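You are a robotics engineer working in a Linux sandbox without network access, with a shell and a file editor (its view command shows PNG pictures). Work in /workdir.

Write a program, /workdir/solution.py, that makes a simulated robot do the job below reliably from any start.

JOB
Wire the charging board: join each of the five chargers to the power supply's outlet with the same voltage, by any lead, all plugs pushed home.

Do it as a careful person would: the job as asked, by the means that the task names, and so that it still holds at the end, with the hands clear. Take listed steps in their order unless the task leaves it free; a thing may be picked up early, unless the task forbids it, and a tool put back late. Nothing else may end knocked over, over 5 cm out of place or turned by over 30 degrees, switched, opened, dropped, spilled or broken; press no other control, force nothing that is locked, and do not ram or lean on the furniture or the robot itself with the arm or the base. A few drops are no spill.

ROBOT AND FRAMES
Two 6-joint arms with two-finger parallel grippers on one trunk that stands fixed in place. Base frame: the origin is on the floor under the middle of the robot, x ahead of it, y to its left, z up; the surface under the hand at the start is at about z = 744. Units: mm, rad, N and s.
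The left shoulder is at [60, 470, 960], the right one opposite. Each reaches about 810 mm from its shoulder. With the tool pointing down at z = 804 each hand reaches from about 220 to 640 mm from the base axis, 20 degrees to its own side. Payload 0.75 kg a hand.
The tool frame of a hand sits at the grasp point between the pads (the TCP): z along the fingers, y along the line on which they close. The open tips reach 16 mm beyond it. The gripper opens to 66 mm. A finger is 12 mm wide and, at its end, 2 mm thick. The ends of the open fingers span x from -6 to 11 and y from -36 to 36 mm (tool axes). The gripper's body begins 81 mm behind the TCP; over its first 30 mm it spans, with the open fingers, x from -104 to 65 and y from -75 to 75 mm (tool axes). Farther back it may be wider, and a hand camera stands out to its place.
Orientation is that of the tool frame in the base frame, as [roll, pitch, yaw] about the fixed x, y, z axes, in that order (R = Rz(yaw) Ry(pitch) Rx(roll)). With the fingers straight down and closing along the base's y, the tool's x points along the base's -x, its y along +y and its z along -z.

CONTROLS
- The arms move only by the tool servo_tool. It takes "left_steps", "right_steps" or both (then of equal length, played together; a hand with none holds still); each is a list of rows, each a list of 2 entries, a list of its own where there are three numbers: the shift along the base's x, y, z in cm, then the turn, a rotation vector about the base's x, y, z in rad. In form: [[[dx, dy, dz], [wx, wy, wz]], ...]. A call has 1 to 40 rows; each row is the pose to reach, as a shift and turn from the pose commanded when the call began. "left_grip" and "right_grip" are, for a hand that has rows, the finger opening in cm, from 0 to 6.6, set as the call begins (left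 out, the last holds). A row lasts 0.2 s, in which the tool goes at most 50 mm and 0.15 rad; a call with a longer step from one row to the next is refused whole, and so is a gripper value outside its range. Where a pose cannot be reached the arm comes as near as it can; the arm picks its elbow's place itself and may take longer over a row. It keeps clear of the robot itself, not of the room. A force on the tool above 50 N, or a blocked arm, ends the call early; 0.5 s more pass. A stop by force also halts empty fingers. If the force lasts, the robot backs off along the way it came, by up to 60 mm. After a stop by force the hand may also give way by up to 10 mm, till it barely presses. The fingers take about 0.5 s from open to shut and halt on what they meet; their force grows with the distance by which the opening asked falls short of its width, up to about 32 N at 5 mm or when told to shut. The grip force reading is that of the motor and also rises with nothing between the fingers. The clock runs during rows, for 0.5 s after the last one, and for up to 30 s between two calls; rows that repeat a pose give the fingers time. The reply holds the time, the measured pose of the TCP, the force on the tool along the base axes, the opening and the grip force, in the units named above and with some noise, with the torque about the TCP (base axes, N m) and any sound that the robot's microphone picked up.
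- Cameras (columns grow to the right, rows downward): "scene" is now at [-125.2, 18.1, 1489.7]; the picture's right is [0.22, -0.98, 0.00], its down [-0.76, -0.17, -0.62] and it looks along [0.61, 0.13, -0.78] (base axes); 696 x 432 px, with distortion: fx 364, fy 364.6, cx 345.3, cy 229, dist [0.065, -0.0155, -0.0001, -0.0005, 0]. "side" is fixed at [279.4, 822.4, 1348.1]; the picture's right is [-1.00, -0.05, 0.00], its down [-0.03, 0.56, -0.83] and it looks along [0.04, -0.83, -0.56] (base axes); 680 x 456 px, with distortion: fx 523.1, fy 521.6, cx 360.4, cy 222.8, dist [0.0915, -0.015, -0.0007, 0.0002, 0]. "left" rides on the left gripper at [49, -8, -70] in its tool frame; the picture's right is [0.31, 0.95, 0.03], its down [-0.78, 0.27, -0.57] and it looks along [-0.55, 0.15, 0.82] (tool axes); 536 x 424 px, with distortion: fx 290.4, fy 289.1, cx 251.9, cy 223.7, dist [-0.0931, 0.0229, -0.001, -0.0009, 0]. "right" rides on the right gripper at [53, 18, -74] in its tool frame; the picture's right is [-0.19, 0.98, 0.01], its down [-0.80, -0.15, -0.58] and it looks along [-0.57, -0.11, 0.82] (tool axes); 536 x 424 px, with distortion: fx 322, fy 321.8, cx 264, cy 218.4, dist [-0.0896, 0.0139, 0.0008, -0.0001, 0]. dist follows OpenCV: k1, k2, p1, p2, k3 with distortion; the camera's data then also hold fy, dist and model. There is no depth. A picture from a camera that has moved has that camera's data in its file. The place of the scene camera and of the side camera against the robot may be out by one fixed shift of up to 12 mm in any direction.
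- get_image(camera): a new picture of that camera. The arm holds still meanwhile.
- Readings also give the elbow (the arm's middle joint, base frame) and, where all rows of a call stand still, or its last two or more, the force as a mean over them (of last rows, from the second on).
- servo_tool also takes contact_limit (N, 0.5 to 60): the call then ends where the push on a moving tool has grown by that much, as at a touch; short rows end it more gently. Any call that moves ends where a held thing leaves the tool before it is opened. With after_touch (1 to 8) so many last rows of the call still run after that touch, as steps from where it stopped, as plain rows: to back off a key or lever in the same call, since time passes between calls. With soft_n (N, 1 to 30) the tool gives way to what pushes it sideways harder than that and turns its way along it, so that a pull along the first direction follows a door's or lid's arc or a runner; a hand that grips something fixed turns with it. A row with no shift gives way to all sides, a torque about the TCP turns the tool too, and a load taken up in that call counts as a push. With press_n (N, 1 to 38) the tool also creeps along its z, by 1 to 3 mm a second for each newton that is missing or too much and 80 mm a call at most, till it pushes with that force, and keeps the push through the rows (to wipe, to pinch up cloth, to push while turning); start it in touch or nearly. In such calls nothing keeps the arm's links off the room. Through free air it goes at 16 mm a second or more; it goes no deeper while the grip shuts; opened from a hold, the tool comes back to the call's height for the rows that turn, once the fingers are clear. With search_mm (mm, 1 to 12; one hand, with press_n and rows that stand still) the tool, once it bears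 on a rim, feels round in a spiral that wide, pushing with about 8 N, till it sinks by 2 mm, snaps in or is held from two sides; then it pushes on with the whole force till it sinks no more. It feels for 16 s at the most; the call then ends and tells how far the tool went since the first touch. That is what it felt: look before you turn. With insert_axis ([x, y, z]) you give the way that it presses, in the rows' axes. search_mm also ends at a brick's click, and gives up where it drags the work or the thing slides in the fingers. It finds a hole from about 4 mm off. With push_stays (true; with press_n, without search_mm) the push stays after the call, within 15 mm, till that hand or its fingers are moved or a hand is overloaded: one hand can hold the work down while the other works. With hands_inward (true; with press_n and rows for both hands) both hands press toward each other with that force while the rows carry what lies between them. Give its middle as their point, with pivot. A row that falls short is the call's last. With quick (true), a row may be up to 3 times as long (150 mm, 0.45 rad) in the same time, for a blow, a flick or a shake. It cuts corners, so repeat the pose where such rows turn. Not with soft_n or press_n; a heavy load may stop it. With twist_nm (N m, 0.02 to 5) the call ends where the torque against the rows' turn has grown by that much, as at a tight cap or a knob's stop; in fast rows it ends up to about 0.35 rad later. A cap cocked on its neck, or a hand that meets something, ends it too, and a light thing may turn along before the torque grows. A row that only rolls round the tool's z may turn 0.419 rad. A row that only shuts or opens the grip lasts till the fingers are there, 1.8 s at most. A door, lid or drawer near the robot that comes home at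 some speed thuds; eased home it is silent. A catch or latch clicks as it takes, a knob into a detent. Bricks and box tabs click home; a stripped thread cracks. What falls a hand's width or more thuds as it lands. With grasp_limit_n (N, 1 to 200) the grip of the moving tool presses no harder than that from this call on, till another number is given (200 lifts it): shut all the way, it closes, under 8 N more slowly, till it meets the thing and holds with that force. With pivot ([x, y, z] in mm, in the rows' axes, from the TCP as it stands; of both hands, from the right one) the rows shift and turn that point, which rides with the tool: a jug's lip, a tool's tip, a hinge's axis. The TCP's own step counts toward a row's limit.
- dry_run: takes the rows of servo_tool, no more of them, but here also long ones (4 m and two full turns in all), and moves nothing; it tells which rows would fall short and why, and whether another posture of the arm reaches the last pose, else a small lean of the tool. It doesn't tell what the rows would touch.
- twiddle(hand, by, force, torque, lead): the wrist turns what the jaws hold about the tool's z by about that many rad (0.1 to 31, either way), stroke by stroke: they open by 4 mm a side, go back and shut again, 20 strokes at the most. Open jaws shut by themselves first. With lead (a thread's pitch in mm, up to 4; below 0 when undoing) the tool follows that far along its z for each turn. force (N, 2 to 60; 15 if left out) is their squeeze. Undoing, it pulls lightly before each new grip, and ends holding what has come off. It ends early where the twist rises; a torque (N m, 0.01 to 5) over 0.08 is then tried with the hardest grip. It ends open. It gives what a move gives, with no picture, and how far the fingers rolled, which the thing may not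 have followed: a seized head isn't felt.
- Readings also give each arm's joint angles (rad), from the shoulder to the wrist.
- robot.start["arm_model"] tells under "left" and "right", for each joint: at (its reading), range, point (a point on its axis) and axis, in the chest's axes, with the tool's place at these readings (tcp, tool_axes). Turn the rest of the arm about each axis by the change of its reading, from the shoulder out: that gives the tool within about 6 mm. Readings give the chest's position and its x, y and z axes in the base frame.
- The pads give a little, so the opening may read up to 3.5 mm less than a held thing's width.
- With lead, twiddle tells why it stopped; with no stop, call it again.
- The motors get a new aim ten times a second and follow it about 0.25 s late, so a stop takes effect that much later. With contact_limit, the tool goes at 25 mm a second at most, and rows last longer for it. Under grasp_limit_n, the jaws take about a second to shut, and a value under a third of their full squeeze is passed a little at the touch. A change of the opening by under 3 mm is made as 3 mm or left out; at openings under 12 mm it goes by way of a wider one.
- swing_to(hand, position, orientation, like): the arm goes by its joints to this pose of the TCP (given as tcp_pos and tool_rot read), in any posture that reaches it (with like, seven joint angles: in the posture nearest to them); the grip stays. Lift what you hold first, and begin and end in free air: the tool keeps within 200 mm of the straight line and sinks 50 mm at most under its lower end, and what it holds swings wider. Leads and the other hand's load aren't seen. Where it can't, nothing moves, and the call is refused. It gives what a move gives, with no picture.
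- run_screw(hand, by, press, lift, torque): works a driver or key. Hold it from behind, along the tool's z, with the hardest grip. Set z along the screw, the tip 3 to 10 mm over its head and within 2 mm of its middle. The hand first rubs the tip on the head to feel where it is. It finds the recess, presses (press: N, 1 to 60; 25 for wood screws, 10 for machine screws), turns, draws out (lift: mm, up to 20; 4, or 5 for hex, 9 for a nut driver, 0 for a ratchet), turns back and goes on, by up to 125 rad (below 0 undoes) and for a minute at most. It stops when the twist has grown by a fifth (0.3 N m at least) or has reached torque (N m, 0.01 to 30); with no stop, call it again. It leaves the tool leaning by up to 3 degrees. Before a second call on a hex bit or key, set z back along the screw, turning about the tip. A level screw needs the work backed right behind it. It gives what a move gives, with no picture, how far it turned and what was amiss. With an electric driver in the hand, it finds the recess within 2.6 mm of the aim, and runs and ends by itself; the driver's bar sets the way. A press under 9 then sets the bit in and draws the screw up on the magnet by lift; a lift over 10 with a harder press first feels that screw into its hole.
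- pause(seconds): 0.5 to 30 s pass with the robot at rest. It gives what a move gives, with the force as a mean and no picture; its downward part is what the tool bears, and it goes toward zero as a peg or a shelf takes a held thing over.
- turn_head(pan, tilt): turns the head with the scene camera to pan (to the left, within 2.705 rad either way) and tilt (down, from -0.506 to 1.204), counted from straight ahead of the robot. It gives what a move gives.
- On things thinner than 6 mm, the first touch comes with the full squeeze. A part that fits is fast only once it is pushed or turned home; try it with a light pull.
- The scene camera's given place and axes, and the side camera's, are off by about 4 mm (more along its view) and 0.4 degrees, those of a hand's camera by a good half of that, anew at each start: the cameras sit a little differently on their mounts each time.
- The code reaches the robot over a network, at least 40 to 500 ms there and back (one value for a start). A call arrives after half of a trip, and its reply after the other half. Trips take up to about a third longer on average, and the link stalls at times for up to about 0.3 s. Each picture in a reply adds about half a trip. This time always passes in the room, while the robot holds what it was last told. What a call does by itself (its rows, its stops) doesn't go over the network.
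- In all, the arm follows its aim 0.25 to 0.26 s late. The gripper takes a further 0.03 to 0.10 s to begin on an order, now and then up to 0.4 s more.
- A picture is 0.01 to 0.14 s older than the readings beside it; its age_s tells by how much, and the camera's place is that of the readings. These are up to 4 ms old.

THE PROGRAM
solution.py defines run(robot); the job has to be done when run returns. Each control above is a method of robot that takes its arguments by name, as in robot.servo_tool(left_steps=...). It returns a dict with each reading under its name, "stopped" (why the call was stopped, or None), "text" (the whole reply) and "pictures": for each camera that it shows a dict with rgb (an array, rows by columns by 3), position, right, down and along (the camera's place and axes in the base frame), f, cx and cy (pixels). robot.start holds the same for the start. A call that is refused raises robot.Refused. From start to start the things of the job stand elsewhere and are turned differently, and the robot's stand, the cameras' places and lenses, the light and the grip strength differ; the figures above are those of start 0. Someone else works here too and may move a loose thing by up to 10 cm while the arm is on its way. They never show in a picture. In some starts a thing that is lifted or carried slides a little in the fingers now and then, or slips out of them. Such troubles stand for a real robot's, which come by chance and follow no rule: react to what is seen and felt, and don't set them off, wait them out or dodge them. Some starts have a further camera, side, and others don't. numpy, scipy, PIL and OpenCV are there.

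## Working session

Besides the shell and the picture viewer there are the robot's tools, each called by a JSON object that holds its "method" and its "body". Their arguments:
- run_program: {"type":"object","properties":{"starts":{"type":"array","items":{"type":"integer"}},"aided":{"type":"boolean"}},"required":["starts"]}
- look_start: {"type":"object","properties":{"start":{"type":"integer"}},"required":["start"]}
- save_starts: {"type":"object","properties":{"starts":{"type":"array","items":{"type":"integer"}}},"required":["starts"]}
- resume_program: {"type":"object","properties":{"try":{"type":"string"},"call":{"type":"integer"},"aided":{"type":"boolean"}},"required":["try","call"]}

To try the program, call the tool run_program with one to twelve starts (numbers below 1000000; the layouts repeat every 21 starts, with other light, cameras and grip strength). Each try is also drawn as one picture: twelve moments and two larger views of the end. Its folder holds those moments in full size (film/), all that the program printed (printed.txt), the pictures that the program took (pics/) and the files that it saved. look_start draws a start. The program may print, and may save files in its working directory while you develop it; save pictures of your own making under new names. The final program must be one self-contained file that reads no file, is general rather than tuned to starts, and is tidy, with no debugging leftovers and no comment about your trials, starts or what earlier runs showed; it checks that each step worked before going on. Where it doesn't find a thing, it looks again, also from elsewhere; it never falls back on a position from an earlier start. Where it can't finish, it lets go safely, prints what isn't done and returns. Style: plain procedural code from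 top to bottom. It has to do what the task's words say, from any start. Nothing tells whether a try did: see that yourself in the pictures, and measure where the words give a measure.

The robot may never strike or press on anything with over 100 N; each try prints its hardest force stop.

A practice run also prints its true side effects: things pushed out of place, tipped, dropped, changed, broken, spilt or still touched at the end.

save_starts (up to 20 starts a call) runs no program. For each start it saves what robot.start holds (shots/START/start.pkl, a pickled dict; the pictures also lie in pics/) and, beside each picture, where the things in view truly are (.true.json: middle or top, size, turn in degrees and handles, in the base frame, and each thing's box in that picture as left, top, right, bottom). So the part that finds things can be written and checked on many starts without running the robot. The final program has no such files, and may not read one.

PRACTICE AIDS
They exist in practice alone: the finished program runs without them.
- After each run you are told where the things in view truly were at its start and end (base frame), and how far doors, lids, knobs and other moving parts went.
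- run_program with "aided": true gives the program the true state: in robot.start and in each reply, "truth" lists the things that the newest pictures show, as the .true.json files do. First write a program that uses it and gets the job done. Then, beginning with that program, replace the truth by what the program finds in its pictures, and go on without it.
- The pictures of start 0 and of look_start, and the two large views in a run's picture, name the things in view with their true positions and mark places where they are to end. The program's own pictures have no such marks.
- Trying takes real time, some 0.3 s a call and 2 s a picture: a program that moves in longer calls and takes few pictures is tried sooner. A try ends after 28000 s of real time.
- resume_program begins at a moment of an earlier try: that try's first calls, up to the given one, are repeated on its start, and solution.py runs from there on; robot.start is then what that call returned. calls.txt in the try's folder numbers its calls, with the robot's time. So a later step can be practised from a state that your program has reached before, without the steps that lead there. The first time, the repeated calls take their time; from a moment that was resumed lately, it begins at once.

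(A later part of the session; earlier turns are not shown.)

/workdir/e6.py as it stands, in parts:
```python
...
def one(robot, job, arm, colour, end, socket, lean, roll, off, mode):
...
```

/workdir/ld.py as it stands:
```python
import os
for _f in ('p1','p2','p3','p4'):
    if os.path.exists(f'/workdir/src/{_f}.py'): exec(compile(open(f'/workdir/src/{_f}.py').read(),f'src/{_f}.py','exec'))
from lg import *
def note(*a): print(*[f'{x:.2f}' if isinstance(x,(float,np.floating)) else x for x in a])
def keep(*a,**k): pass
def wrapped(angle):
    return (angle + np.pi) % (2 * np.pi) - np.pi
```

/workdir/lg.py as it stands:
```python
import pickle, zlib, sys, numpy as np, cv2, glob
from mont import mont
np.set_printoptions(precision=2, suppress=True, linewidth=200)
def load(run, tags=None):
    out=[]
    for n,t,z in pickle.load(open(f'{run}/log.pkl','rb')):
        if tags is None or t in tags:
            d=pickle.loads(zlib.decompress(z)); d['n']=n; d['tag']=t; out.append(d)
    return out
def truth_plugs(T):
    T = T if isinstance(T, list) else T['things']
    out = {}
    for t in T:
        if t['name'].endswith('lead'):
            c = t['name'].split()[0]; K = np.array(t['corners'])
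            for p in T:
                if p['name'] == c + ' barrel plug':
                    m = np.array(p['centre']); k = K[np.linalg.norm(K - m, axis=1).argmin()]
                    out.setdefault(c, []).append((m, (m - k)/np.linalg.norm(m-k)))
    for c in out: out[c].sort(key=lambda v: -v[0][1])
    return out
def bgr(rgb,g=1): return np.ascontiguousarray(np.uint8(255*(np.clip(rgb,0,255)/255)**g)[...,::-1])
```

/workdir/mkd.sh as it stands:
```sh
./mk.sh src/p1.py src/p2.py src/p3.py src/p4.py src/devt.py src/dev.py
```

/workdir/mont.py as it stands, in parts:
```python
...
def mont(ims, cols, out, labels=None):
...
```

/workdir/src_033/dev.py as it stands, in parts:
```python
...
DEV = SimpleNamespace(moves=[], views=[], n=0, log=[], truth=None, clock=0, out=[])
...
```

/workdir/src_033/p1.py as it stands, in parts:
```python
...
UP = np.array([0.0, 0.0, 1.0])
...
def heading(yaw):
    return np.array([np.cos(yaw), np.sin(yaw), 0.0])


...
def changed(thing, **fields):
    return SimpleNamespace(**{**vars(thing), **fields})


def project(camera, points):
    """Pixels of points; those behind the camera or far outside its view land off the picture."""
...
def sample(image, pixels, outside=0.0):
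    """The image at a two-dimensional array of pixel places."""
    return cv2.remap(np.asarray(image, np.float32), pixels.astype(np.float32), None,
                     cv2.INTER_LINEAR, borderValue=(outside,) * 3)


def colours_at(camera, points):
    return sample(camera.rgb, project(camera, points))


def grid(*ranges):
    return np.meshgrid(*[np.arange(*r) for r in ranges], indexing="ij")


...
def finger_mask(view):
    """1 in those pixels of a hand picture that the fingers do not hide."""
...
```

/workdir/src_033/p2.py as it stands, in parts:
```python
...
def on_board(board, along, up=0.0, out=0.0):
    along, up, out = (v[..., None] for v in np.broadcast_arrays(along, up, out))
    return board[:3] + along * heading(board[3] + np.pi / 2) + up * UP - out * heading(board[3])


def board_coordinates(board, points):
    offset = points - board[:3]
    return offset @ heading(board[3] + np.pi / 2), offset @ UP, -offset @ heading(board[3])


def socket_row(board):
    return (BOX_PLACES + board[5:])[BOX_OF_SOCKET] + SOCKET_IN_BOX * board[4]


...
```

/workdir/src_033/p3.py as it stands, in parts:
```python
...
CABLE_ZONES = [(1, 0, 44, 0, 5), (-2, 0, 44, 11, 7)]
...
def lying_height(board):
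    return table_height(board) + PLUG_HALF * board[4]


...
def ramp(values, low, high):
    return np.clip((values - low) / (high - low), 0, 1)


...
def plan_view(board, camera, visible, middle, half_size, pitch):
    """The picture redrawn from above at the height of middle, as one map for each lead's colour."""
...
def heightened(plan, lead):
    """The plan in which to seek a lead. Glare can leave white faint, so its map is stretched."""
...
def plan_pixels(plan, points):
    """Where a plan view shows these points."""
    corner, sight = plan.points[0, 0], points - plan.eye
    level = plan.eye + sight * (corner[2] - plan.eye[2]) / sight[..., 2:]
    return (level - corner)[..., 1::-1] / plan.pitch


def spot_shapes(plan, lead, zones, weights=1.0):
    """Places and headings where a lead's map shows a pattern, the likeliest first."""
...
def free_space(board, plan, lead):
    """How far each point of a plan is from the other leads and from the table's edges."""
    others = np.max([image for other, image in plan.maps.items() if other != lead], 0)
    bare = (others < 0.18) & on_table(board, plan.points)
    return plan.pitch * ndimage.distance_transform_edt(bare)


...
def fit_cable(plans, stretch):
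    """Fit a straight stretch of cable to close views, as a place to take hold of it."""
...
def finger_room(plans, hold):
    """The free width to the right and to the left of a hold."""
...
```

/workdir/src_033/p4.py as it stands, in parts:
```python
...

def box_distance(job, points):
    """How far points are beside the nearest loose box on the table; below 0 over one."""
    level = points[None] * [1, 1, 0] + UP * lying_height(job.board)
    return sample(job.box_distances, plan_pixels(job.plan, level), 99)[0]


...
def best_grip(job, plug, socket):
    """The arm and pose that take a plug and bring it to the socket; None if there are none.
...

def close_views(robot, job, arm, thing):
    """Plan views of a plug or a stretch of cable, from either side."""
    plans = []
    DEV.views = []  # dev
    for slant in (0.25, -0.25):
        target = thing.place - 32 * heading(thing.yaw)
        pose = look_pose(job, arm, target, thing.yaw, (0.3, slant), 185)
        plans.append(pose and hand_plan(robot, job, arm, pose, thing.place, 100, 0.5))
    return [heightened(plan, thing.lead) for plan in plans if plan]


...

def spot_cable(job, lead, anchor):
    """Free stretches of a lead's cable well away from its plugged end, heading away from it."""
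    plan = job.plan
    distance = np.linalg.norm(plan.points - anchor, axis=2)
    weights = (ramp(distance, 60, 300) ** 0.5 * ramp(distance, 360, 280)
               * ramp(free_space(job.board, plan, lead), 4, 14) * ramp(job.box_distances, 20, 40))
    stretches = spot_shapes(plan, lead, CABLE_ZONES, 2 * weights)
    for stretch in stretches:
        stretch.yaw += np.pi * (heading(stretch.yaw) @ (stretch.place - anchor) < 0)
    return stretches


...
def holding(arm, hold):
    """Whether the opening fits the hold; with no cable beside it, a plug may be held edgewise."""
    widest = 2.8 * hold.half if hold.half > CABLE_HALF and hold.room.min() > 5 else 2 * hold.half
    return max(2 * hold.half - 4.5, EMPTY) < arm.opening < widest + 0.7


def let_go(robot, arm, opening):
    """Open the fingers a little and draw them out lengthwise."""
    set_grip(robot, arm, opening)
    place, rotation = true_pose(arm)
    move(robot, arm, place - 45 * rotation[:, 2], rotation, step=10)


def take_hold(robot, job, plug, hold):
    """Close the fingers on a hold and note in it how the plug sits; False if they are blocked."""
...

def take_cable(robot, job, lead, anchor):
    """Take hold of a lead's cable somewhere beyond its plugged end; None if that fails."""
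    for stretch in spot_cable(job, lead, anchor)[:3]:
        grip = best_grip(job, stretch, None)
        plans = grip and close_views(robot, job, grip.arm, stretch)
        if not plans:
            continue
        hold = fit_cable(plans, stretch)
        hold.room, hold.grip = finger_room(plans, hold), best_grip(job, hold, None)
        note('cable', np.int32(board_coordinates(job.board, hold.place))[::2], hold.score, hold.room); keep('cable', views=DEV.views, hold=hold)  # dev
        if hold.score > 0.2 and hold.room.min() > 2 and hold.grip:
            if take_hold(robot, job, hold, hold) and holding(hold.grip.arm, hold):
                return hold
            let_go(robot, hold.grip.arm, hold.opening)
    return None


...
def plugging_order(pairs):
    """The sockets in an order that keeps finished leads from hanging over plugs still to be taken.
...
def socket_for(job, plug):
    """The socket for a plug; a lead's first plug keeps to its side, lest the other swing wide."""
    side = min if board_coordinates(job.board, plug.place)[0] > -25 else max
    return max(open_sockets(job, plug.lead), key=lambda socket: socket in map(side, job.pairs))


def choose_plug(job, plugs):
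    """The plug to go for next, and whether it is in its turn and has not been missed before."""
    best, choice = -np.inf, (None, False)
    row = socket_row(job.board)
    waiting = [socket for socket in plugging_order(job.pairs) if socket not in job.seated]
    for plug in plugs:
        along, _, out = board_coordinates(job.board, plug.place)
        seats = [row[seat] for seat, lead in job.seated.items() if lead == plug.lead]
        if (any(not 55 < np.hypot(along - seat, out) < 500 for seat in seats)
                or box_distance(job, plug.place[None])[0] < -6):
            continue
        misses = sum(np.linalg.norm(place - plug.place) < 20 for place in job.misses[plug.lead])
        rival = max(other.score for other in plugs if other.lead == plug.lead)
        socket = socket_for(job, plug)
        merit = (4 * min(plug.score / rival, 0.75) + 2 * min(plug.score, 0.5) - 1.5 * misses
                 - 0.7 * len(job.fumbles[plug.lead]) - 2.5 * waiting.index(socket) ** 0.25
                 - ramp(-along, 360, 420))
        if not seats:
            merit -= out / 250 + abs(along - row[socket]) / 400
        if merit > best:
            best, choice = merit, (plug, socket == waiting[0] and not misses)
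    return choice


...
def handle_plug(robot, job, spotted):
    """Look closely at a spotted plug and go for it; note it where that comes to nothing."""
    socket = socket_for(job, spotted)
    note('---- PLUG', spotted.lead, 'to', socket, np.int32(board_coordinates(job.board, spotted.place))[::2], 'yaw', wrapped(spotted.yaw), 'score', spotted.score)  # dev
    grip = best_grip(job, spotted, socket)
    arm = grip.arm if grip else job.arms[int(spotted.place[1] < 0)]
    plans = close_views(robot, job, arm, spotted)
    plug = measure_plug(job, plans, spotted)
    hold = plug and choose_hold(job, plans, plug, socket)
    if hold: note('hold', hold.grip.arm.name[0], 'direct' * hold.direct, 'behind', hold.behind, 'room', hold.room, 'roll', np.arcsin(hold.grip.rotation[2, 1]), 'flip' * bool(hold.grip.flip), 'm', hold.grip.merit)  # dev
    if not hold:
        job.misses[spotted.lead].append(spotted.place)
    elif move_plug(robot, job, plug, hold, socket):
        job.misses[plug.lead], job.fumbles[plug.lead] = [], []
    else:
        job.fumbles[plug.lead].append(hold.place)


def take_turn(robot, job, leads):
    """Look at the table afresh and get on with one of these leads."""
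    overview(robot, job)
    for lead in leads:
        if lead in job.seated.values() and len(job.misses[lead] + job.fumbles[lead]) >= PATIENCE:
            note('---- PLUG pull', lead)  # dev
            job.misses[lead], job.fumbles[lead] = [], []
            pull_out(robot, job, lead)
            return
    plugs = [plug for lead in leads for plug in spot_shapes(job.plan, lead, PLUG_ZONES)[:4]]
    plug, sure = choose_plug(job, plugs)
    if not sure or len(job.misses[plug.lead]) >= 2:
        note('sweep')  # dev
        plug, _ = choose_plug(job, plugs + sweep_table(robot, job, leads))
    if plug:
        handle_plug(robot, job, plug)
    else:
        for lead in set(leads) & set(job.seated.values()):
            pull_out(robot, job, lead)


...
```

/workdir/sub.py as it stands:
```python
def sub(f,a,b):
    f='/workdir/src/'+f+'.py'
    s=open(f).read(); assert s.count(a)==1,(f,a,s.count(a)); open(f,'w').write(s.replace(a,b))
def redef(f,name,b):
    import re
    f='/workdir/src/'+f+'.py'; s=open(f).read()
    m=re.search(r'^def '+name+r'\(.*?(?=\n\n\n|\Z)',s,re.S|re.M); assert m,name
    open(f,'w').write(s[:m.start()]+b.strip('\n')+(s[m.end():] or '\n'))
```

```bash
cd /workdir && python3 - <<'P'
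from sub import *
redef('p4','box_distance','''def box_distance(job, points):
    """How far points are beside the nearest loose box on the table; below 0 over one."""
    level = np.array(points, ndmin=3) * [1, 1, 0] + UP * lying_height(job.board)
    return sample(job.box_distances, plan_pixels(job.plan, level), 99).squeeze()
''')
redef('p4','spot_cable','''def spot_cable(job, plan, lead, anchor, weights=1.0):
    """Stretches of a lead's cable well away from its plugged end, heading away from it."""
    distance = np.linalg.norm(plan.points - anchor, axis=2)
    weights = (2 * weights * ramp(distance, 50, 300) ** 0.5 * ramp(distance, 360, 280)
               * ramp(box_distance(job, plan.points), 20, 40))
    stretches = spot_shapes(plan, lead, CABLE_ZONES, weights)
    for stretch in stretches:
        stretch.yaw += np.pi * (heading(stretch.yaw) @ (stretch.place - anchor) < 0)
    return stretches
''')
redef('p4','take_cable','''def cable_hold(job, plans, lead, anchor):
    """The best place in close views to take hold of a lead's cable; None if none has room."""
    best, choice = -np.inf, None
    for stretch in spot_cable(job, plans[0], lead, anchor)[:6]:
        for shift in np.outer((-14, 0, 14), heading(stretch.yaw)):
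            hold = fit_cable(plans, changed(stretch, place=stretch.place + shift))
            hold.room = finger_room(plans, hold)
            hold.grip = hold.score > 0.3 and hold.room.min() > 2 and best_grip(job, hold, None)
            if hold.grip:
                merit = (0.4 * min(*hold.room, 7) + hold.grip.merit + 2 * hold.score
                         + np.linalg.norm(hold.place - anchor) / 60)
                if merit > best:
                    best, choice = merit, hold
    return choice


def take_cable(robot, job, lead, anchor):
    """Take hold of a lead's cable somewhere beyond its plugged end; None if that fails."""
    free = ramp(free_space(job.board, job.plan, lead), 4, 14)
    root = SimpleNamespace(lead=lead, place=anchor - 70 * heading(job.board[3]), yaw=job.board[3],
                           pitch=0.0)
    for stretch in spot_cable(job, job.plan, lead, anchor, free)[:2] + [root]:
        plans = close_views(robot, job, stretch, None)
        hold = plans and cable_hold(job, plans, lead, anchor)
        keep('cable', views=DEV.views, hold=hold, stretch=stretch)  # dev
        if hold:
            note('cable', np.int32(board_coordinates(job.board, hold.place)), hold.score, hold.room)  # dev
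            if take_hold(robot, job, hold, hold) and holding(hold.grip.arm, hold):
                return hold
            let_go(robot, hold.grip.arm, hold.opening)
    return None
''')
sub('p4','''def close_views(robot, job, arm, thing):
    """Plan views of a plug or a stretch of cable, from either side."""
''','''def close_views(robot, job, thing, socket):
    """Plan views of a plug or a stretch of cable from either side, by the hand that suits it."""
    grip = best_grip(job, thing, socket)
    arm = grip.arm if grip else job.arms[int(thing.place[1] < 0)]
''')
sub('p4','''    grip = best_grip(job, spotted, socket)
    arm = grip.arm if grip else job.arms[int(spotted.place[1] < 0)]
    plans = close_views(robot, job, arm, spotted)
''','''    plans = close_views(robot, job, spotted, socket)
''')
redef('p4','choose_plug','''def may_be_plug(job, plug):
    """Whether a find lies off the loose boxes and where its lead's free end can be."""
    along, _, out = board_coordinates(job.board, plug.place)
    seats = socket_row(job.board)[[seat for seat in job.seated if job.seated[seat] == plug.lead]]
    return (all(55 < np.hypot(along - seat, out) < 500 for seat in seats)
            and box_distance(job, plug.place) >= -6)


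def choose_plug(job, finds):
    """The plug to go for next, and whether it is in its turn and has not been missed before."""
    best, choice = -np.inf, (None, False)
    waiting = [socket for socket in plugging_order(job.pairs) if socket not in job.seated]
    plugs = [plug for plug in finds if may_be_plug(job, plug)]
    for plug in plugs:
        misses = sum(np.linalg.norm(place - plug.place) < 20 for place in job.misses[plug.lead])
        rival = max(other.score for other in plugs if other.lead == plug.lead)
        socket = socket_for(job, plug)
        merit = (4 * min(plug.score / rival, 0.75) + 2 * min(plug.score, 0.5) - 1.5 * misses
                 - 0.7 * len(job.fumbles[plug.lead]) - 2.5 * waiting.index(socket) ** 0.25)
        along, _, out = board_coordinates(job.board, plug.place)
        merit -= ramp(-along, 360, 420)
        if plug.lead not in job.seated.values():
            merit -= out / 250 + abs(along - socket_row(job.board)[socket]) / 400
        if merit > best:
            best, choice = merit, (plug, socket == waiting[0] and not misses)
    return choice
''')
sub('p4','''    if not sure or len(job.misses[plug.lead]) >= 2:''','''    if not sure or sum(len(job.misses[lead]) for lead in leads) >= 2:''')
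P
cat > w14.py <<'P'
from ld import *
import time
ims=[];lab=[]
for run,cnt in (('033_start1026',3),('029_start137',3),('027_start136',3)):
  L=load('runs/'+run,['scene','cable','look']); V={v.arm.name:v.arm for d in L if d['tag']=='look' for v in d['views']}
  for d in [d for d in L if d['tag']=='cable'][:cnt]:
    s=[s for s in L if s['tag']=='scene' and s['n']<d['n']][-1]; b=s['board']; c=s['view']; h=d['hold']
    job=SimpleNamespace(board=b,arms=[V['left'],V['right']],seated=s['seated'])
    job.plan=plan_view(b,c,np.ones(c.rgb.shape[:2]),on_board(b,-40,lying_height(b)-b[2],140),(210,460),2.0); job.box_distances=2*(ndimage.distance_transform_edt(~job.plan.boxes)-ndimage.distance_transform_edt(job.plan.boxes))
    seat=[k for k in job.seated if job.seated[k]==h.lead][0]; anchor=on_board(b,socket_row(b)[seat],lying_height(b)-b[2],35)
    P=[heightened(plan_view(b,v,finger_mask(v),np.r_[h.place[:2],lying_height(b)],(100,100),0.5),h.lead) for v in d['views']]
    t=time.time(); g=cable_hold(job,P,h.lead,anchor); im=bgr(colours_at(d['views'][0],P[0].points))
    if g: cv2.line(im,*[tuple(p) for p in np.int32(plan_pixels(P[0],g.place+np.outer([-12,12],heading(g.yaw+np.pi/2))))],(0,200,0),2)
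    ims.append(cv2.resize(im,(200,200),interpolation=cv2.INTER_AREA)); lab.append(f'{time.time()-t:.0f}s '+(f'{g.score:.2f} {g.room} {g.place[2]-lying_height(b):.0f}' if g else ''))
mont(ims,7,'v/m.png',lab)
P
python3 w14.py; ./mkd.sh
```

```text
Traceback (most recent call last):
  File "/workdir/w14.py", line 12, in <module>
    t=time.time(); g=cable_hold(job,P,h.lead,anchor); im=bgr(colours_at(d['views'][0],P[0].points))
                     ~~~~~~~~~~^^^^^^^^^^^^^^^^^^^^^
  File "src/p4.py", line 316, in cable_hold
    for stretch in spot_cable(job, plans[0], lead, anchor)[:6]:
                   ~~~~~~~~~~^^^^^^^^^^^^^^^^^^^^^^^^^^^^^
  File "src/p4.py", line 176, in spot_cable
    stretches = spot_shapes(plan, lead, CABLE_ZONES, weights)
  File "src/p3.py", line 114, in spot_shapes
    score, best = weights * np.max(scores, 0), np.argmax(scores, 0)
                  ~~~~~~~~^~~~~~~~~~~~~~~~~~~
ValueError: operands could not be broadcast together with shapes (401,400) (101,100) 
```

View /workdir/v/m.png

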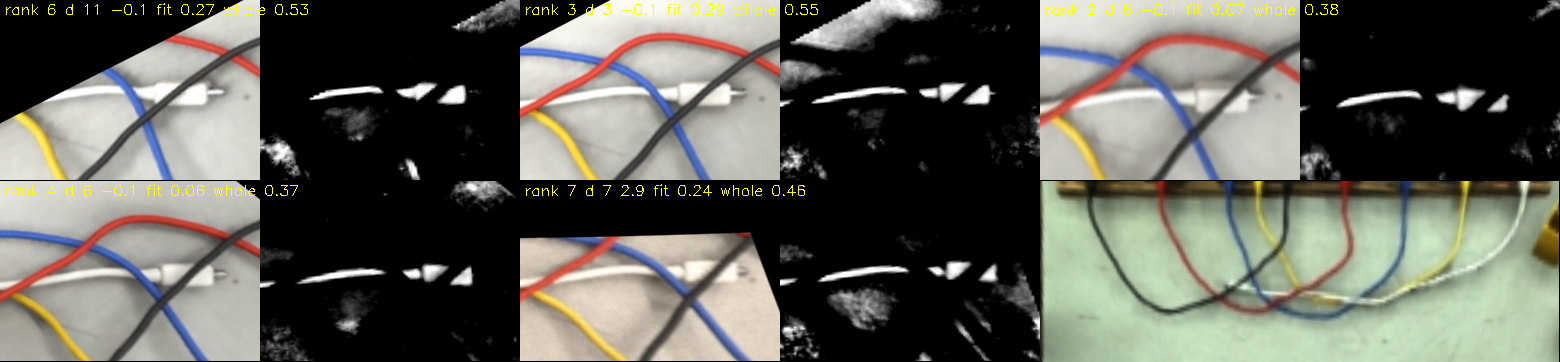

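```bash
cd /workdir && python3 - <<'P'
from sub import *
sub('p3','''    score, best = weights * np.max(scores, 0), np.argmax(scores, 0)
''','''    weights = np.broadcast_to(weights, plan.seen.shape)[::stride, ::stride]
    score, best = weights * np.max(scores, 0), np.argmax(scores, 0)
''')
P
python3 w14.py; ./mkd.sh; cat mkr.py
```

```text
# build a resume version: mkr.py RUN CALL
from ld import *
import base64,zlib,pickle,os
L=load('runs/'+sys.argv[1],['scene','cal']); job=L[0]['job']; s=[d for d in L if d['tag']=='scene' and d['n']>=int(sys.argv[2])][0]
job.seated=s['seated']; job.tugged=set(); job.misses={l:[] for l in LEADS}; job.fumbles={l:[] for l in LEADS}
blob=base64.b64encode(zlib.compress(pickle.dumps(job))).decode()
open('src/x3.py','w').write(f'''
def run(robot):
    job = pickle.loads(zlib.decompress(base64.b64decode("{blob}")))
    for arm in job.arms:
        take_readings(arm, robot.start); arm.lead = np.zeros(6); arm.parked = True
    global spot_board; shift = job.scene_shift; spot_board = lambda *a: job.board[:3] - shift
    wire_board(robot, job)
MOST_TURNS = 10; PATIENCE = 2
''')
os.system('./mk.sh src/p1.py src/p2.py src/p3.py src/p4.py src/x3.py src/devt.py src/dev.py')
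```

View /workdir/v/m.png

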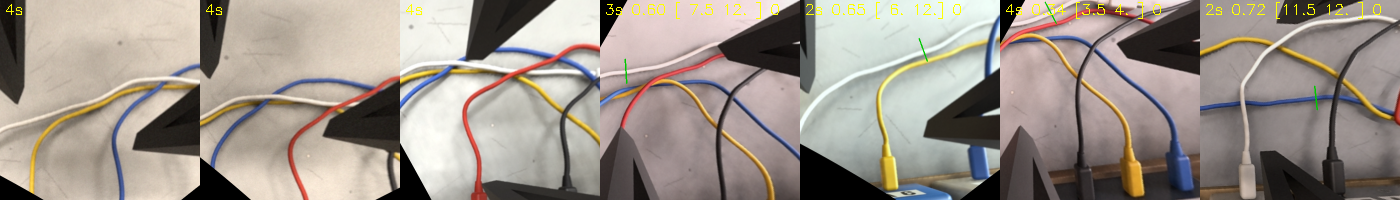

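```bash
cd /workdir && python3 mkr.py 033_start1026 475; sed -n 473,476p runs/033_start1026/calls.txt | cut -c1-80
```

```text
473 821.9 s servo_tool
474 824.7 s servo_tool
475 824.7 s get_image
476 829.6 s servo_tool
```

{"method": "resume_program", "body": {"try": "033_start1026", "call": 474, "aided": true}}

```text
start 1026: the program ran to its end; ended at 1306 s after 299 calls; force stops 0; side effects: none; picture: runs/034_start1026/film.png
truly, at the start (base frame, mm): black lead middle [322.0, 113.0, 744.0]; black barrel plug middle [284.0, 321.0, 747.0], turned -176.0 degrees; black barrel plug middle [291.0, -76.0, 747.0], turned -161.0 degrees; red lead middle [343.0, 151.0, 745.0]; red barrel plug middle [368.0, 364.0, 747.0], turned 178.0 degrees; red barrel plug middle [350.0, -59.0, 747.0], turned -107.0 degrees; white lead middle [402.0, 142.0, 745.0]; white barrel plug middle [417.0, 360.0, 747.0], turned 24.0 degrees; white barrel plug middle [395.0, -76.0, 747.0], turned -50.0 degrees; blue lead middle [394.0, 31.0, 744.0]; blue barrel plug middle [378.0, 246.0, 747.0], turned 160.0 degrees; blue barrel plug middle [426.0, -185.0, 747.0], turned -8.0 degrees; yellow lead middle [437.0, 113.0, 744.0]; yellow barrel plug middle [478.0, 324.0, 747.0], turned -177.0 degrees; yellow barrel plug middle [460.0, -102.0, 747.0], turned 52.0 degrees; insert box middle [377.0, -321.0, 763.0], turned -109.0 degrees
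truly, at the end (base frame, mm): black lead middle [422.0, 199.0, 758.0]; black barrel plug middle [510.0, 328.0, 775.0], turned -86.0 degrees; black barrel plug middle [529.0, 79.0, 775.0], turned -88.0 degrees; red lead middle [429.0, 105.0, 759.0]; red barrel plug middle [517.0, 239.0, 775.0], turned 139.0 degrees; red barrel plug middle [534.0, 4.0, 776.0], turned 97.0 degrees; white lead middle [456.0, -100.0, 764.0]; white barrel plug middle [531.0, 43.0, 776.0], turned 85.0 degrees; white barrel plug middle [551.0, -220.0, 775.0], turned 145.0 degrees; blue lead middle [430.0, 34.0, 756.0]; blue barrel plug middle [524.0, 153.0, 775.0], turned -136.0 degrees; blue barrel plug middle [540.0, -71.0, 775.0], turned -86.0 degrees; yellow lead middle [442.0, -21.0, 756.0]; yellow barrel plug middle [526.0, 116.0, 775.0], turned -152.0 degrees; yellow barrel plug middle [546.0, -145.0, 775.0], turned 102.0 degrees; lock cylinder middle [364.0, 523.0, 765.0], turned -86.0 degrees
```

```bash
cd /workdir && python3 ev.py runs/034_start1026 | sed 's/moved[^|]*//' | cut -c1-200 | head -9; cp -r src src_034; ./mkd.sh
```

```text
== runs/034_start1026 pairs True out 0.5 z-range 1 OK steps 5 gaps [1.0, 0.5, 0.5, 0.5, 1.0, 1.5, 1.0, 1.0, 0.5, 1.0] forces  32+-0.1
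  [2] white to 5 [-159 126] yaw -0.87 s1.10 | fit 0.15 
  [14] white to 5 [-222 78] yaw 2.79 s0.68 | fit -0.00 
  [27] pull white | cable [-252 -29 103] 0.31 [5.5 12.] | cl 1.80 h 0.45 lat 1.35
  [73] white to 5 [-194 104] yaw 2.44 s0.85 | fit -0.00 
  [131] seat 0 black 0.98 [0.02 -0.25 1.85] [0. 1. 0.] 0.81 | cl 10.10 h 25.97 lat -0.07 | push 32 [-0.32 -0.4 -10.]
  [149] seat 1 red 0.99 [0.03 -0.5 0.85] [-0.5 0.5 0.] 0.91 | cl 10.10 h 26.02 lat 0.16 | push 32 [0.17 -0.79 -10.5]
  [167] seat 2 blue 0.99 [0.03 -0.5 -0.15] [-0.5 0.5 0.] 0.89 | cl 10.10 h 27.71 lat 0.22 | push 32 [0.08 -0.18 -10.11]
  [185] seat 3 yellow 0.99 [0.02 -0.25 -0.4] [0. 0.5 0.39] 0.92 | cl 10.10 h 27.01 lat 0.03 | push 32 [0.05 -0.33 -10.05]
```

```bash
cd /workdir && sed -i 's/hold.score > 0.3 and hold.room/hold.score > 0.2 and hold.room/' src/p4.py && ./mkd.sh
```

```text
(no output)
```

{"method": "run_program", "body": {"starts": [1026,138,140,145,146,147,148,149], "aided": true}}

```text
start 1026: the program ran to its end; ended at 1977 s after 1173 calls; force stops 0; side effects: none; picture: runs/035_start1026/film.png
truly, at the start (base frame, mm): black lead middle [322.0, 113.0, 744.0]; black barrel plug middle [284.0, 321.0, 747.0], turned -176.0 degrees; black barrel plug middle [291.0, -76.0, 747.0], turned -161.0 degrees; red lead middle [343.0, 151.0, 745.0]; red barrel plug middle [368.0, 364.0, 747.0], turned 178.0 degrees; red barrel plug middle [350.0, -59.0, 747.0], turned -107.0 degrees; white lead middle [402.0, 142.0, 745.0]; white barrel plug middle [417.0, 360.0, 747.0], turned 24.0 degrees; white barrel plug middle [395.0, -76.0, 747.0], turned -50.0 degrees; blue lead middle [394.0, 31.0, 744.0]; blue barrel plug middle [378.0, 246.0, 747.0], turned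 160.0 degrees; blue barrel plug middle [426.0, -185.0, 747.0], turned -8.0 degrees; yellow lead middle [437.0, 113.0, 744.0]; yellow barrel plug middle [478.0, 324.0, 747.0], turned -177.0 degrees; yellow barrel plug middle [460.0, -102.0, 747.0], turned 52.0 degrees; insert box middle [377.0, -321.0, 763.0], turned -109.0 degrees
truly, at the end (base frame, mm): black lead middle [422.0, 200.0, 758.0]; black barrel plug middle [510.0, 328.0, 775.0], turned -85.0 degrees; black barrel plug middle [529.0, 79.0, 775.0], turned -87.0 degrees; red lead middle [429.0, 107.0, 757.0]; red barrel plug middle [517.0, 239.0, 775.0], turned -103.0 degrees; red barrel plug middle [535.0, 4.0, 775.0], turned 96.0 degrees; white lead middle [450.0, -99.0, 765.0]; white barrel plug middle [532.0, 43.0, 775.0], turned 97.0 degrees; white barrel plug middle [551.0, -220.0, 775.0], turned -180.0 degrees; blue lead middle [430.0, 32.0, 756.0]; blue barrel plug middle [524.0, 153.0, 775.0], turned -154.0 degrees; blue barrel plug middle [540.0, -71.0, 775.0], turned -86.0 degrees; yellow lead middle [441.0, -21.0, 756.0]; yellow barrel plug middle [526.0, 116.0, 775.0], turned -118.0 degrees; yellow barrel plug middle [546.0, -145.0, 775.0], turned -89.0 degrees; lock cylinder middle [364.0, 523.0, 765.0], turned -86.0 degrees

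start 138: the program ran to its end; ended at 913 s after 544 calls; force stops 0; side effects: none; picture: runs/035_start138/film.png
truly, at the start (base frame, mm): black lead middle [242.0, -130.0, 733.0]; black barrel plug middle [293.0, 78.0, 738.0], turned 2.0 degrees; black barrel plug middle [285.0, -311.0, 738.0], turned 20.0 degrees; red lead middle [341.0, -33.0, 734.0]; red barrel plug middle [275.0, 166.0, 738.0], turned 165.0 degrees; red barrel plug middle [338.0, -246.0, 738.0], turned -48.0 degrees; white lead middle [414.0, -188.0, 736.0]; white barrel plug middle [425.0, 27.0, 738.0], turned 167.0 degrees; white barrel plug middle [423.0, -406.0, 738.0], turned -50.0 degrees; blue lead middle [393.0, -160.0, 734.0]; blue barrel plug middle [382.0, 56.0, 738.0], turned -161.0 degrees; blue barrel plug middle [362.0, -363.0, 738.0], turned -106.0 degrees; yellow lead middle [444.0, -110.0, 735.0]; yellow barrel plug middle [511.0, 91.0, 738.0], turned 19.0 degrees; yellow barrel plug middle [464.0, -311.0, 738.0], turned 17.0 degrees; insert box middle [367.0, -457.0, 753.0], turned -91.0 degrees
truly, at the end (base frame, mm): black lead middle [426.0, -67.0, 764.0]; black barrel plug middle [512.0, 74.0, 767.0], turned -167.0 degrees; black barrel plug middle [497.0, -166.0, 768.0], turned 133.0 degrees; red lead middle [449.0, 5.0, 765.0]; red barrel plug middle [518.0, 163.0, 768.0], turned 87.0 degrees; red barrel plug middle [502.0, -86.0, 767.0], turned 166.0 degrees; white lead middle [401.0, -171.0, 747.0]; white barrel plug middle [505.0, -46.0, 767.0], turned -101.0 degrees; white barrel plug middle [487.0, -310.0, 767.0], turned 92.0 degrees; blue lead middle [399.0, -105.0, 749.0]; blue barrel plug middle [507.0, -6.0, 767.0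], turned -97.0 degrees; blue barrel plug middle [492.0, -235.0, 768.0], turned -174.0 degrees; yellow lead middle [399.0, -244.0, 748.0]; yellow barrel plug middle [499.0, -125.0, 768.0], turned -7.0 degrees; yellow barrel plug middle [482.0, -384.0, 768.0], turned 82.0 degrees; insert box middle [362.0, -532.0, 753.0], turned -93.0 degrees
truly, parts that move: left case latch turns from 0 (shut) to 85 (open) degrees: 85 at the start, 85 to 85 on the way, 85 at the end

start 140: the program ran to its end; ended at 1789 s after 981 calls; force stops 0; side effects: none; picture: runs/035_start140/film.png
truly, at the start (base frame, mm): black lead middle [244.0, -121.0, 740.0]; black barrel plug middle [274.0, 86.0, 743.0], turned -18.0 degrees; black barrel plug middle [232.0, -313.0, 743.0], turned -123.0 degrees; red lead middle [285.0, -183.0, 739.0]; red barrel plug middle [306.0, 35.0, 743.0], turned 92.0 degrees; red barrel plug middle [297.0, -397.0, 743.0], turned -80.0 degrees; white lead middle [398.0, -203.0, 742.0]; white barrel plug middle [464.0, -35.0, 743.0], turned 19.0 degrees; white barrel plug middle [461.0, -401.0, 743.0], turned -31.0 degrees; blue lead middle [348.0, -74.0, 739.0]; blue barrel plug middle [283.0, 131.0, 743.0], turned 60.0 degrees; blue barrel plug middle [353.0, -285.0, 743.0], turned -2.0 degrees; yellow lead middle [413.0, -100.0, 741.0]; yellow barrel plug middle [460.0, 113.0, 743.0], turned -71.0 degrees; yellow barrel plug middle [381.0, -311.0, 744.0], turned -84.0 degrees; insert box middle [359.0, -473.0, 756.0], turned -83.0 degrees
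truly, at the end (base frame, mm): black lead middle [385.0, -286.0, 757.0]; black barrel plug middle [485.0, -173.0, 772.0], turned 49.0 degrees; black barrel plug middle [462.0, -433.0, 771.0], turned -89.0 degrees; red lead middle [394.0, -96.0, 760.0]; red barrel plug middle [503.0, 25.0, 772.0], turned -95.0 degrees; red barrel plug middle [482.0, -211.0, 772.0], turned -178.0 degrees; white lead middle [390.0, -226.0, 749.0]; white barrel plug middle [492.0, -96.0, 771.0], turned 167.0 degrees; white barrel plug middle [469.0, -359.0, 772.0], turned 85.0 degrees; blue lead middle [403.0, -7.0, 750.0]; blue barrel plug middle [511.0, 115.0, 772.0], turned -149.0 degrees; blue barrel plug middle [489.0, -135.0, 771.0], turned 161.0 degrees; yellow lead middle [387.0, -148.0, 756.0]; yellow barrel plug middle [495.0, -58.0, 772.0], turned 86.0 degrees; yellow barrel plug middle [475.0, -283.0, 771.0], turned 161.0 degrees; insert box middle [335.0, -578.0, 756.0], turned -94.0 degrees

start 145: the program ran to its end; ended at 804 s after 502 calls; force stops 0; side effects: none; picture: runs/035_start145/film.png
truly, at the start (base frame, mm): black lead middle [287.0, -76.0, 734.0]; black barrel plug middle [278.0, 136.0, 737.0], turned 138.0 degrees; black barrel plug middle [252.0, -276.0, 737.0], turned -57.0 degrees; red lead middle [333.0, 19.0, 734.0]; red barrel plug middle [336.0, 239.0, 737.0], turned 179.0 degrees; red barrel plug middle [331.0, -201.0, 737.0], turned 6.0 degrees; white lead middle [444.0, -80.0, 736.0]; white barrel plug middle [498.0, 130.0, 737.0], turned 130.0 degrees; white barrel plug middle [388.0, -281.0, 738.0], turned -82.0 degrees; blue lead middle [426.0, 7.0, 735.0]; blue barrel plug middle [469.0, 215.0, 737.0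], turned -72.0 degrees; blue barrel plug middle [430.0, -207.0, 738.0], turned -76.0 degrees; yellow lead middle [468.0, 6.0, 736.0]; yellow barrel plug middle [510.0, 177.0, 738.0], turned 32.0 degrees; yellow barrel plug middle [463.0, -185.0, 737.0], turned -37.0 degrees; insert box middle [264.0, -358.0, 752.0], turned -99.0 degrees
truly, at the end (base frame, mm): black lead middle [408.0, -158.0, 749.0]; black barrel plug middle [516.0, -36.0, 767.0], turned -92.0 degrees; black barrel plug middle [491.0, -297.0, 767.0], turned 82.0 degrees; red lead middle [432.0, 136.0, 749.0]; red barrel plug middle [542.0, 251.0, 766.0], turned 127.0 degrees; red barrel plug middle [519.0, 2.0, 767.0], turned -94.0 degrees; white lead middle [419.0, -79.0, 748.0]; white barrel plug middle [522.0, 40.0, 766.0], turned 93.0 degrees; white barrel plug middle [498.0, -222.0, 767.0], turned -35.0 degrees; blue lead middle [423.0, 54.0, 748.0]; blue barrel plug middle [533.0, 161.0, 766.0], turned -161.0 degrees; blue barrel plug middle [512.0, -74.0, 767.0], turned 33.0 degrees; yellow lead middle [417.0, -30.0, 747.0]; yellow barrel plug middle [526.0, 78.0, 766.0], turned -179.0 degrees; yellow barrel plug middle [505.0, -147.0, 767.0], turned 58.0 degrees; insert box middle [358.0, -516.0, 752.0], turned -96.0 degrees

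start 146: the program ran to its end; ended at 1018 s after 544 calls; force stops 0; side effects: none; picture: runs/035_start146/film.png
truly, at the start (base frame, mm): black lead middle [414.0, 97.0, 739.0]; black barrel plug middle [461.0, 310.0, 741.0], turned -179.0 degrees; black barrel plug middle [354.0, -114.0, 741.0], turned 150.0 degrees; red lead middle [272.0, 14.0, 738.0]; red barrel plug middle [262.0, 231.0, 741.0], turned 171.0 degrees; red barrel plug middle [296.0, -202.0, 741.0], turned -44.0 degrees; white lead middle [328.0, -66.0, 738.0]; white barrel plug middle [380.0, 135.0, 741.0], turned 160.0 degrees; white barrel plug middle [349.0, -278.0, 741.0], turned -34.0 degrees; blue lead middle [413.0, 47.0, 738.0]; blue barrel plug middle [402.0, 267.0, 741.0], turned -160.0 degrees; blue barrel plug middle [424.0, -172.0, 741.0], turned 17.0 degrees; yellow lead middle [490.0, -55.0, 738.0]; yellow barrel plug middle [479.0, 161.0, 741.0], turned -144.0 degrees; yellow barrel plug middle [480.0, -273.0, 741.0], turned -43.0 degrees; insert box middle [310.0, -344.0, 755.0], turned -87.0 degrees
truly, at the end (base frame, mm): black lead middle [409.0, 2.0, 750.0]; black barrel plug middle [512.0, 110.0, 769.0], turned -141.0 degrees; black barrel plug middle [511.0, -115.0, 770.0], turned 123.0 degrees; red lead middle [415.0, -132.0, 752.0]; red barrel plug middle [511.0, -3.0, 770.0], turned -90.0 degrees; red barrel plug middle [510.0, -265.0, 770.0], turned -123.0 degrees; white lead middle [416.0, -61.0, 752.0]; white barrel plug middle [512.0, 73.0, 769.0], turned -166.0 degrees; white barrel plug middle [510.0, -190.0, 770.0], turned -179.0 degrees; blue lead middle [411.0, 77.0, 750.0]; blue barrel plug middle [512.0, 195.0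, 770.0], turned -46.0 degrees; blue barrel plug middle [511.0, -41.0, 769.0], turned -94.0 degrees; yellow lead middle [414.0, 163.0, 752.0]; yellow barrel plug middle [512.0, 285.0, 770.0], turned 80.0 degrees; yellow barrel plug middle [511.0, 36.0, 770.0], turned 78.0 degrees; left case latch middle [543.0, -606.0, 957.0], turned to 85.0 degrees (shut 0.0, open 85.0)
truly, parts that move: left case latch turns from 0 (shut) to 85 (open) degrees: 85 at the start, 85 to 85 on the way, 85 at the end

start 147: the program ran to its end; ended at 1107 s after 557 calls; force stops 0; side effects: none; picture: runs/035_start147/film.png
truly, at the start (base frame, mm): black lead middle [325.0, 22.0, 747.0]; black barrel plug middle [287.0, 211.0, 750.0], turned 26.0 degrees; black barrel plug middle [310.0, -171.0, 750.0], turned -118.0 degrees; red lead middle [381.0, 137.0, 747.0]; red barrel plug middle [389.0, 356.0, 750.0], turned 169.0 degrees; red barrel plug middle [382.0, -81.0, 750.0], turned 17.0 degrees; white lead middle [423.0, 122.0, 747.0]; white barrel plug middle [422.0, 341.0, 750.0], turned -164.0 degrees; white barrel plug middle [424.0, -97.0, 750.0], turned 34.0 degrees; blue lead middle [383.0, 151.0, 748.0]; blue barrel plug middle [331.0, 361.0, 750.0], turned -112.0 degrees; blue barrel plug middle [397.0, -62.0, 750.0], turned -82.0 degrees; yellow lead middle [434.0, -6.0, 748.0]; yellow barrel plug middle [481.0, 199.0, 750.0], turned 75.0 degrees; yellow barrel plug middle [399.0, -216.0, 750.0], turned -30.0 degrees; insert box middle [301.0, -313.0, 765.0], turned -87.0 degrees
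truly, at the end (base frame, mm): black lead middle [409.0, -98.0, 762.0]; black barrel plug middle [502.0, 30.0, 779.0], turned 88.0 degrees; black barrel plug middle [501.0, -234.0, 779.0], turned -118.0 degrees; red lead middle [402.0, 114.0, 761.0]; red barrel plug middle [503.0, 226.0, 779.0], turned 175.0 degrees; red barrel plug middle [502.0, -8.0, 779.0], turned -91.0 degrees; white lead middle [403.0, 38.0, 761.0]; white barrel plug middle [503.0, 141.0, 778.0], turned 177.0 degrees; white barrel plug middle [502.0, -84.0, 779.0], turned -114.0 degrees; blue lead middle [406.0, 196.0, 761.0]; blue barrel plug middle [503.0, 316.0, 779.0], turned 123.0 degrees; blue barrel plug middle [503.0, 66.0, 779.0], turned -42.0 degrees; yellow lead middle [407.0, -28.0, 760.0]; yellow barrel plug middle [503.0, 103.0, 778.0], turned -177.0 degrees; yellow barrel plug middle [502.0, -159.0, 779.0], turned 110.0 degrees; left case latch middle [543.0, -568.0, 986.0], turned to 85.0 degrees (shut 0.0, open 85.0)
truly, parts that move: left case latch turns from 0 (shut) to 85 (open) degrees: 85 at the start, 85 to 85 on the way, 85 at the end

start 148: the program ran to its end; ended at 1082 s after 526 calls; force stops 0; side effects: none; picture: runs/035_start148/film.png
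truly, at the start (base frame, mm): black lead middle [296.0, -135.0, 743.0]; black barrel plug middle [258.0, 78.0, 747.0], turned -124.0 degrees; black barrel plug middle [276.0, -351.0, 747.0], turned -117.0 degrees; red lead middle [387.0, -152.0, 744.0]; red barrel plug middle [338.0, 56.0, 747.0], turned 136.0 degrees; red barrel plug middle [363.0, -339.0, 747.0], turned -150.0 degrees; white lead middle [416.0, -206.0, 745.0]; white barrel plug middle [373.0, -24.0, 747.0], turned 145.0 degrees; white barrel plug middle [406.0, -415.0, 747.0], turned -38.0 degrees; blue lead middle [428.0, -94.0, 743.0]; blue barrel plug middle [413.0, 126.0, 747.0], turned 169.0 degrees; blue barrel plug middle [443.0, -314.0, 747.0], turned 37.0 degrees; yellow lead middle [499.0, -220.0, 743.0]; yellow barrel plug middle [457.0, -7.0, 747.0], turned -115.0 degrees; yellow barrel plug middle [486.0, -438.0, 747.0], turned 9.0 degrees; insert box middle [316.0, -454.0, 762.0], turned -45.0 degrees
truly, at the end (base frame, mm): black lead middle [425.0, -282.0, 757.0]; black barrel plug middle [520.0, -154.0, 776.0], turned 101.0 degrees; black barrel plug middle [526.0, -413.0, 776.0], turned 92.0 degrees; red lead middle [417.0, 4.0, 758.0]; red barrel plug middle [513.0, 137.0, 776.0], turned 161.0 degrees; red barrel plug middle [519.0, -113.0, 776.0], turned -117.0 degrees; white lead middle [417.0, -155.0, 756.0]; white barrel plug middle [516.0, -35.0, 776.0], turned -91.0 degrees; white barrel plug middle [522.0, -263.0, 776.0], turned -42.0 degrees; blue lead middle [417.0, -76.0, 756.0]; blue barrel plug middle [515.0, 47.0, 776.0], turned 97.0 degrees; blue barrel plug middle [520.0, -193.0, 776.0], turned 171.0 degrees; yellow lead middle [426.0, -211.0, 755.0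]; yellow barrel plug middle [518.0, -74.0, 776.0], turned -127.0 degrees; yellow barrel plug middle [524.0, -338.0, 776.0], turned 89.0 degrees; insert box middle [315.0, -540.0, 762.0], turned -97.0 degrees

start 149: the program ran to its end; ended at 1290 s after 623 calls; force stops 0; side effects: none; picture: runs/035_start149/film.png
truly, at the start (base frame, mm): black lead middle [308.0, 57.0, 749.0]; black barrel plug middle [298.0, 264.0, 753.0], turned 96.0 degrees; black barrel plug middle [256.0, -153.0, 753.0], turned -117.0 degrees; red lead middle [340.0, 82.0, 749.0]; red barrel plug middle [367.0, 301.0, 753.0], turned 122.0 degrees; red barrel plug middle [313.0, -137.0, 753.0], turned -33.0 degrees; white lead middle [349.0, -21.0, 749.0]; white barrel plug middle [380.0, 197.0, 753.0], turned -177.0 degrees; white barrel plug middle [319.0, -240.0, 753.0], turned -7.0 degrees; blue lead middle [459.0, -73.0, 749.0]; blue barrel plug middle [525.0, 129.0, 753.0], turned 90.0 degrees; blue barrel plug middle [392.0, -271.0, 753.0], turned -119.0 degrees; yellow lead middle [419.0, 117.0, 750.0]; yellow barrel plug middle [503.0, 276.0, 753.0], turned 94.0 degrees; yellow barrel plug middle [389.0, -85.0, 753.0], turned -92.0 degrees; insert box middle [374.0, -338.0, 768.0], turned -92.0 degrees
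truly, at the end (base frame, mm): black lead middle [434.0, 164.0, 764.0]; black barrel plug middle [545.0, 278.0, 782.0], turned 105.0 degrees; black barrel plug middle [522.0, 29.0, 783.0], turned 84.0 degrees; red lead middle [437.0, 49.0, 769.0]; red barrel plug middle [536.0, 188.0, 782.0], turned -136.0 degrees; red barrel plug middle [514.0, -50.0, 782.0], turned -100.0 degrees; white lead middle [418.0, -9.0, 762.0]; white barrel plug middle [529.0, 108.0, 782.0], turned -124.0 degrees; white barrel plug middle [507.0, -120.0, 782.0], turned 136.0 degrees; blue lead middle [432.0, -126.0, 769.0]; blue barrel plug middle [517.0, -10.0, 784.0], turned 96.0 degrees; blue barrel plug middle [493.0, -269.0, 782.0], turned -153.0 degrees; yellow lead middle [420.0, -43.0, 765.0]; yellow barrel plug middle [525.0, 68.0, 782.0], turned -176.0 degrees; yellow barrel plug middle [500.0, -194.0, 783.0], turned -98.0 degrees; left case latch middle [520.0, -601.0, 973.0], turned to 85.0 degrees (shut 0.0, open 85.0)
truly, parts that move: left case latch turns from 0 (shut) to 85 (open) degrees: 85 at the start, 85 to 85 on the way, 85 at the end
```

```bash
cd /workdir && cp -r src src_035; python3 ev.py runs/035_* | grep == | cut -c1-66; python3 ev.py runs/035_start140 | sed 's/moved[^|]*//; s/swept.*//' | cut -c1-260 | tail -n +2 | head -24; python3 ev.py runs/035_start1026 | sed 's/moved[^|]*//' | cut -c1-330 | sed -n 2,7p
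```

```text
== runs/035_start1026 pairs True out 0.4 z-range 0 OK steps 27 gap
== runs/035_start138 pairs True out 0.2 z-range 1 OK steps 11 gaps
== runs/035_start140 pairs True out 0.5 z-range 1 OK steps 23 gaps
== runs/035_start145 pairs True out 0.6 z-range 1 OK steps 10 gaps
== runs/035_start146 pairs True out 0.4 z-range 1 OK steps 11 gaps
== runs/035_start147 pairs True out 0.4 z-range 1 OK steps 12 gaps
== runs/035_start148 pairs True out 1.0 z-range 0 OK steps 11 gaps
== runs/035_start149 pairs True out 0.6 z-range 2 OK steps 13 gaps
  [186] blue to 0 [244 236] yaw 1.92 s1.02 | hold l direct behind 1 room [12. 12.] roll 0.30 m -0.69 | cl 10.40 h 3.18 lat 1.15 | front [-1.14 1.03 2.02] | push 4 [4.24 -0.2 0.47] | FAILED | front [0.2 1.89 3.14] | push 16 [0.51 2.54 0.11] | FAILED | front [1.
  [380] yellow to 7 [-22 145] yaw -0.87 s0.34 | fit 0.33 
  [392] yellow to 7 [43 169] yaw 1.40 s0.33 | fit 0.50 | hold r behind 38 room [12. 12.]  flip m -0.31 | cl 0.00 h 1.49 lat 1.97
  [415] yellow to 7 [35 168] yaw 1.40 s0.29 | fit 0.21 
  [427] sweep | 
  [464] yellow to 7 [-382 120] yaw -3.06 s2.64 | fit 0.29 
  [477] pull yellow | cable [-2 -30 168] 0.65 [12. 11.] | cl 2.30 h 1.15 lat 0.10
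  [505] yellow to 7 [84 168] yaw 0.87 s0.28 | fit 0.17 
  [517] yellow to 7 [15 28] yaw 0.87 s0.26 | fit 0.57 | hold r behind 30 room [4.5 12.] roll -0.15 m -0.29 | cl 0.00 h 5.51 lat -0.69
  [544] yellow to 7 [21 26] yaw 0.70 s0.66 | fit 0.93 | hold r behind 86 room [5.5 5.5]  m -0.12 | cl 0.00 h 1.44 lat -1.19
  [568] yellow to 7 [23 27] yaw 0.52 s0.59 | fit 0.92 | hold r behind 94 room [5.5 5.5]  m -0.12 | cl 0.00 h 1.54 lat 0.71
  [594] pull yellow | cable [-8 -30 176] 0.47 [5.5 12.] | cl 2.60 h 1.21 lat -0.04
  [715] black to 9 [-199 248] yaw -2.44 s0.75 | hold r direct behind 1 room [12. 12.] roll 0.30 m -0.71 | BLOCKED
  [743] black to 9 [-199 248] yaw -2.44 s0.74 | hold r behind 62 room [12. 12.]  m -0.11 | cl 2.60 h 1.18 lat -1.32 | lay at [-170 220] -0.50
  [856] seat 0 blue 0.99 [0.02 0.26 1.65] [0.5 1. 0.] 0.92 | cl 10.40 h 29.88 lat 0.06 | push 32 [0.56 0.02 -9.56]
  [876] seat 1 red 0.98 [-0.04 -0.51 0.62] [0. 1. 0.39] 0.87 | cl 14.60 h 29.06 lat -0.30 | push 26 [0.92 -0.22 -10.04] | [BLK] | push 32 [0.32 0.2 -11.75]
  [895] seat 2 yellow 0.98 [0.07 0.77 -0.15] [0. 0.5 0.79] 0.93 | cl 14.80 h 28.14 lat 0.15 | push 26 [0.43 0.18 -10.21] | [BLK] | push 32 [0.33 0.3 -10.44]
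  [914] seat 3 white 0.99 [0.04 0.51 0.36] [0. 0.5 0.] 0.75 | cl 10.40 h 27.86 lat -1.06 | push 26 [0.74 0.02 -10.33] | [BLK] | push 32 [0.44 0.19 -10.21]
  [932] seat 4 blue 0.99 [0.07 0.77 0.36] [-0.5 1.5 0.] 0.89 | cl 10.40 h 28.93 lat 0.20 | push 32 [0.86 -0.13 -9.27]
  [954] seat 6 red 0.99 [0.04 0.51 0.1] [-0.5 -0.5 0.] 0.90 | cl 10.40 h 28.06 lat -0.50 | push 32 [0.73 -0.18 -11.3]
  [105] white to 2 [38 62] yaw 0.00 s0.54 | fit 0.00 
  [387] white to 9 [-224 56] yaw 0.00 s0.58 | fit 0.00 
  [399] sweep | swept [('white', 283, 104, 0.66), ('white', -151, 171, 0.58)]
  [474] white to 5 [-157 127] yaw 2.27 s1.05 | fit 0.06 
  [486] white to 5 [-215 87] yaw -0.87 s0.83 | fit 0.02 
  [498] sweep | swept []
```

```bash
cd /workdir && python3 - <<'P'
from ld import *
L=load('runs/035_start140',['look','down']); ims=[];lab=[]
for d in L:
    if d['tag']=='look' and 392<d['n']<430 or d['tag']=='look' and 540<d['n']<560:
        v=d['views'][0]; x,y=grid((-70,70,.6),(-70,70,.6)); ims.append(bgr(colours_at(v,d['plug'].place+np.stack([x,y,0*x],-1)),.8)); lab.append(f"look {d['n']}")
    if d['tag']=='down' and (392<d['n']<415 or 517<d['n']<594 or 715<d['n']<743):
        v=d['view']; c=project(v,d['hold'].place); im=bgr(v.rgb,.7); cv2.circle(im,tuple(np.int32(c)),3,(0,255,0),-1); ims.append(cv2.getRectSubPix(im,(234,234),tuple(map(float,c)))); lab.append(f"down {d['n']}")
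mont(ims,4,'v/m.png',lab)
P
```

```text
(no output)
```

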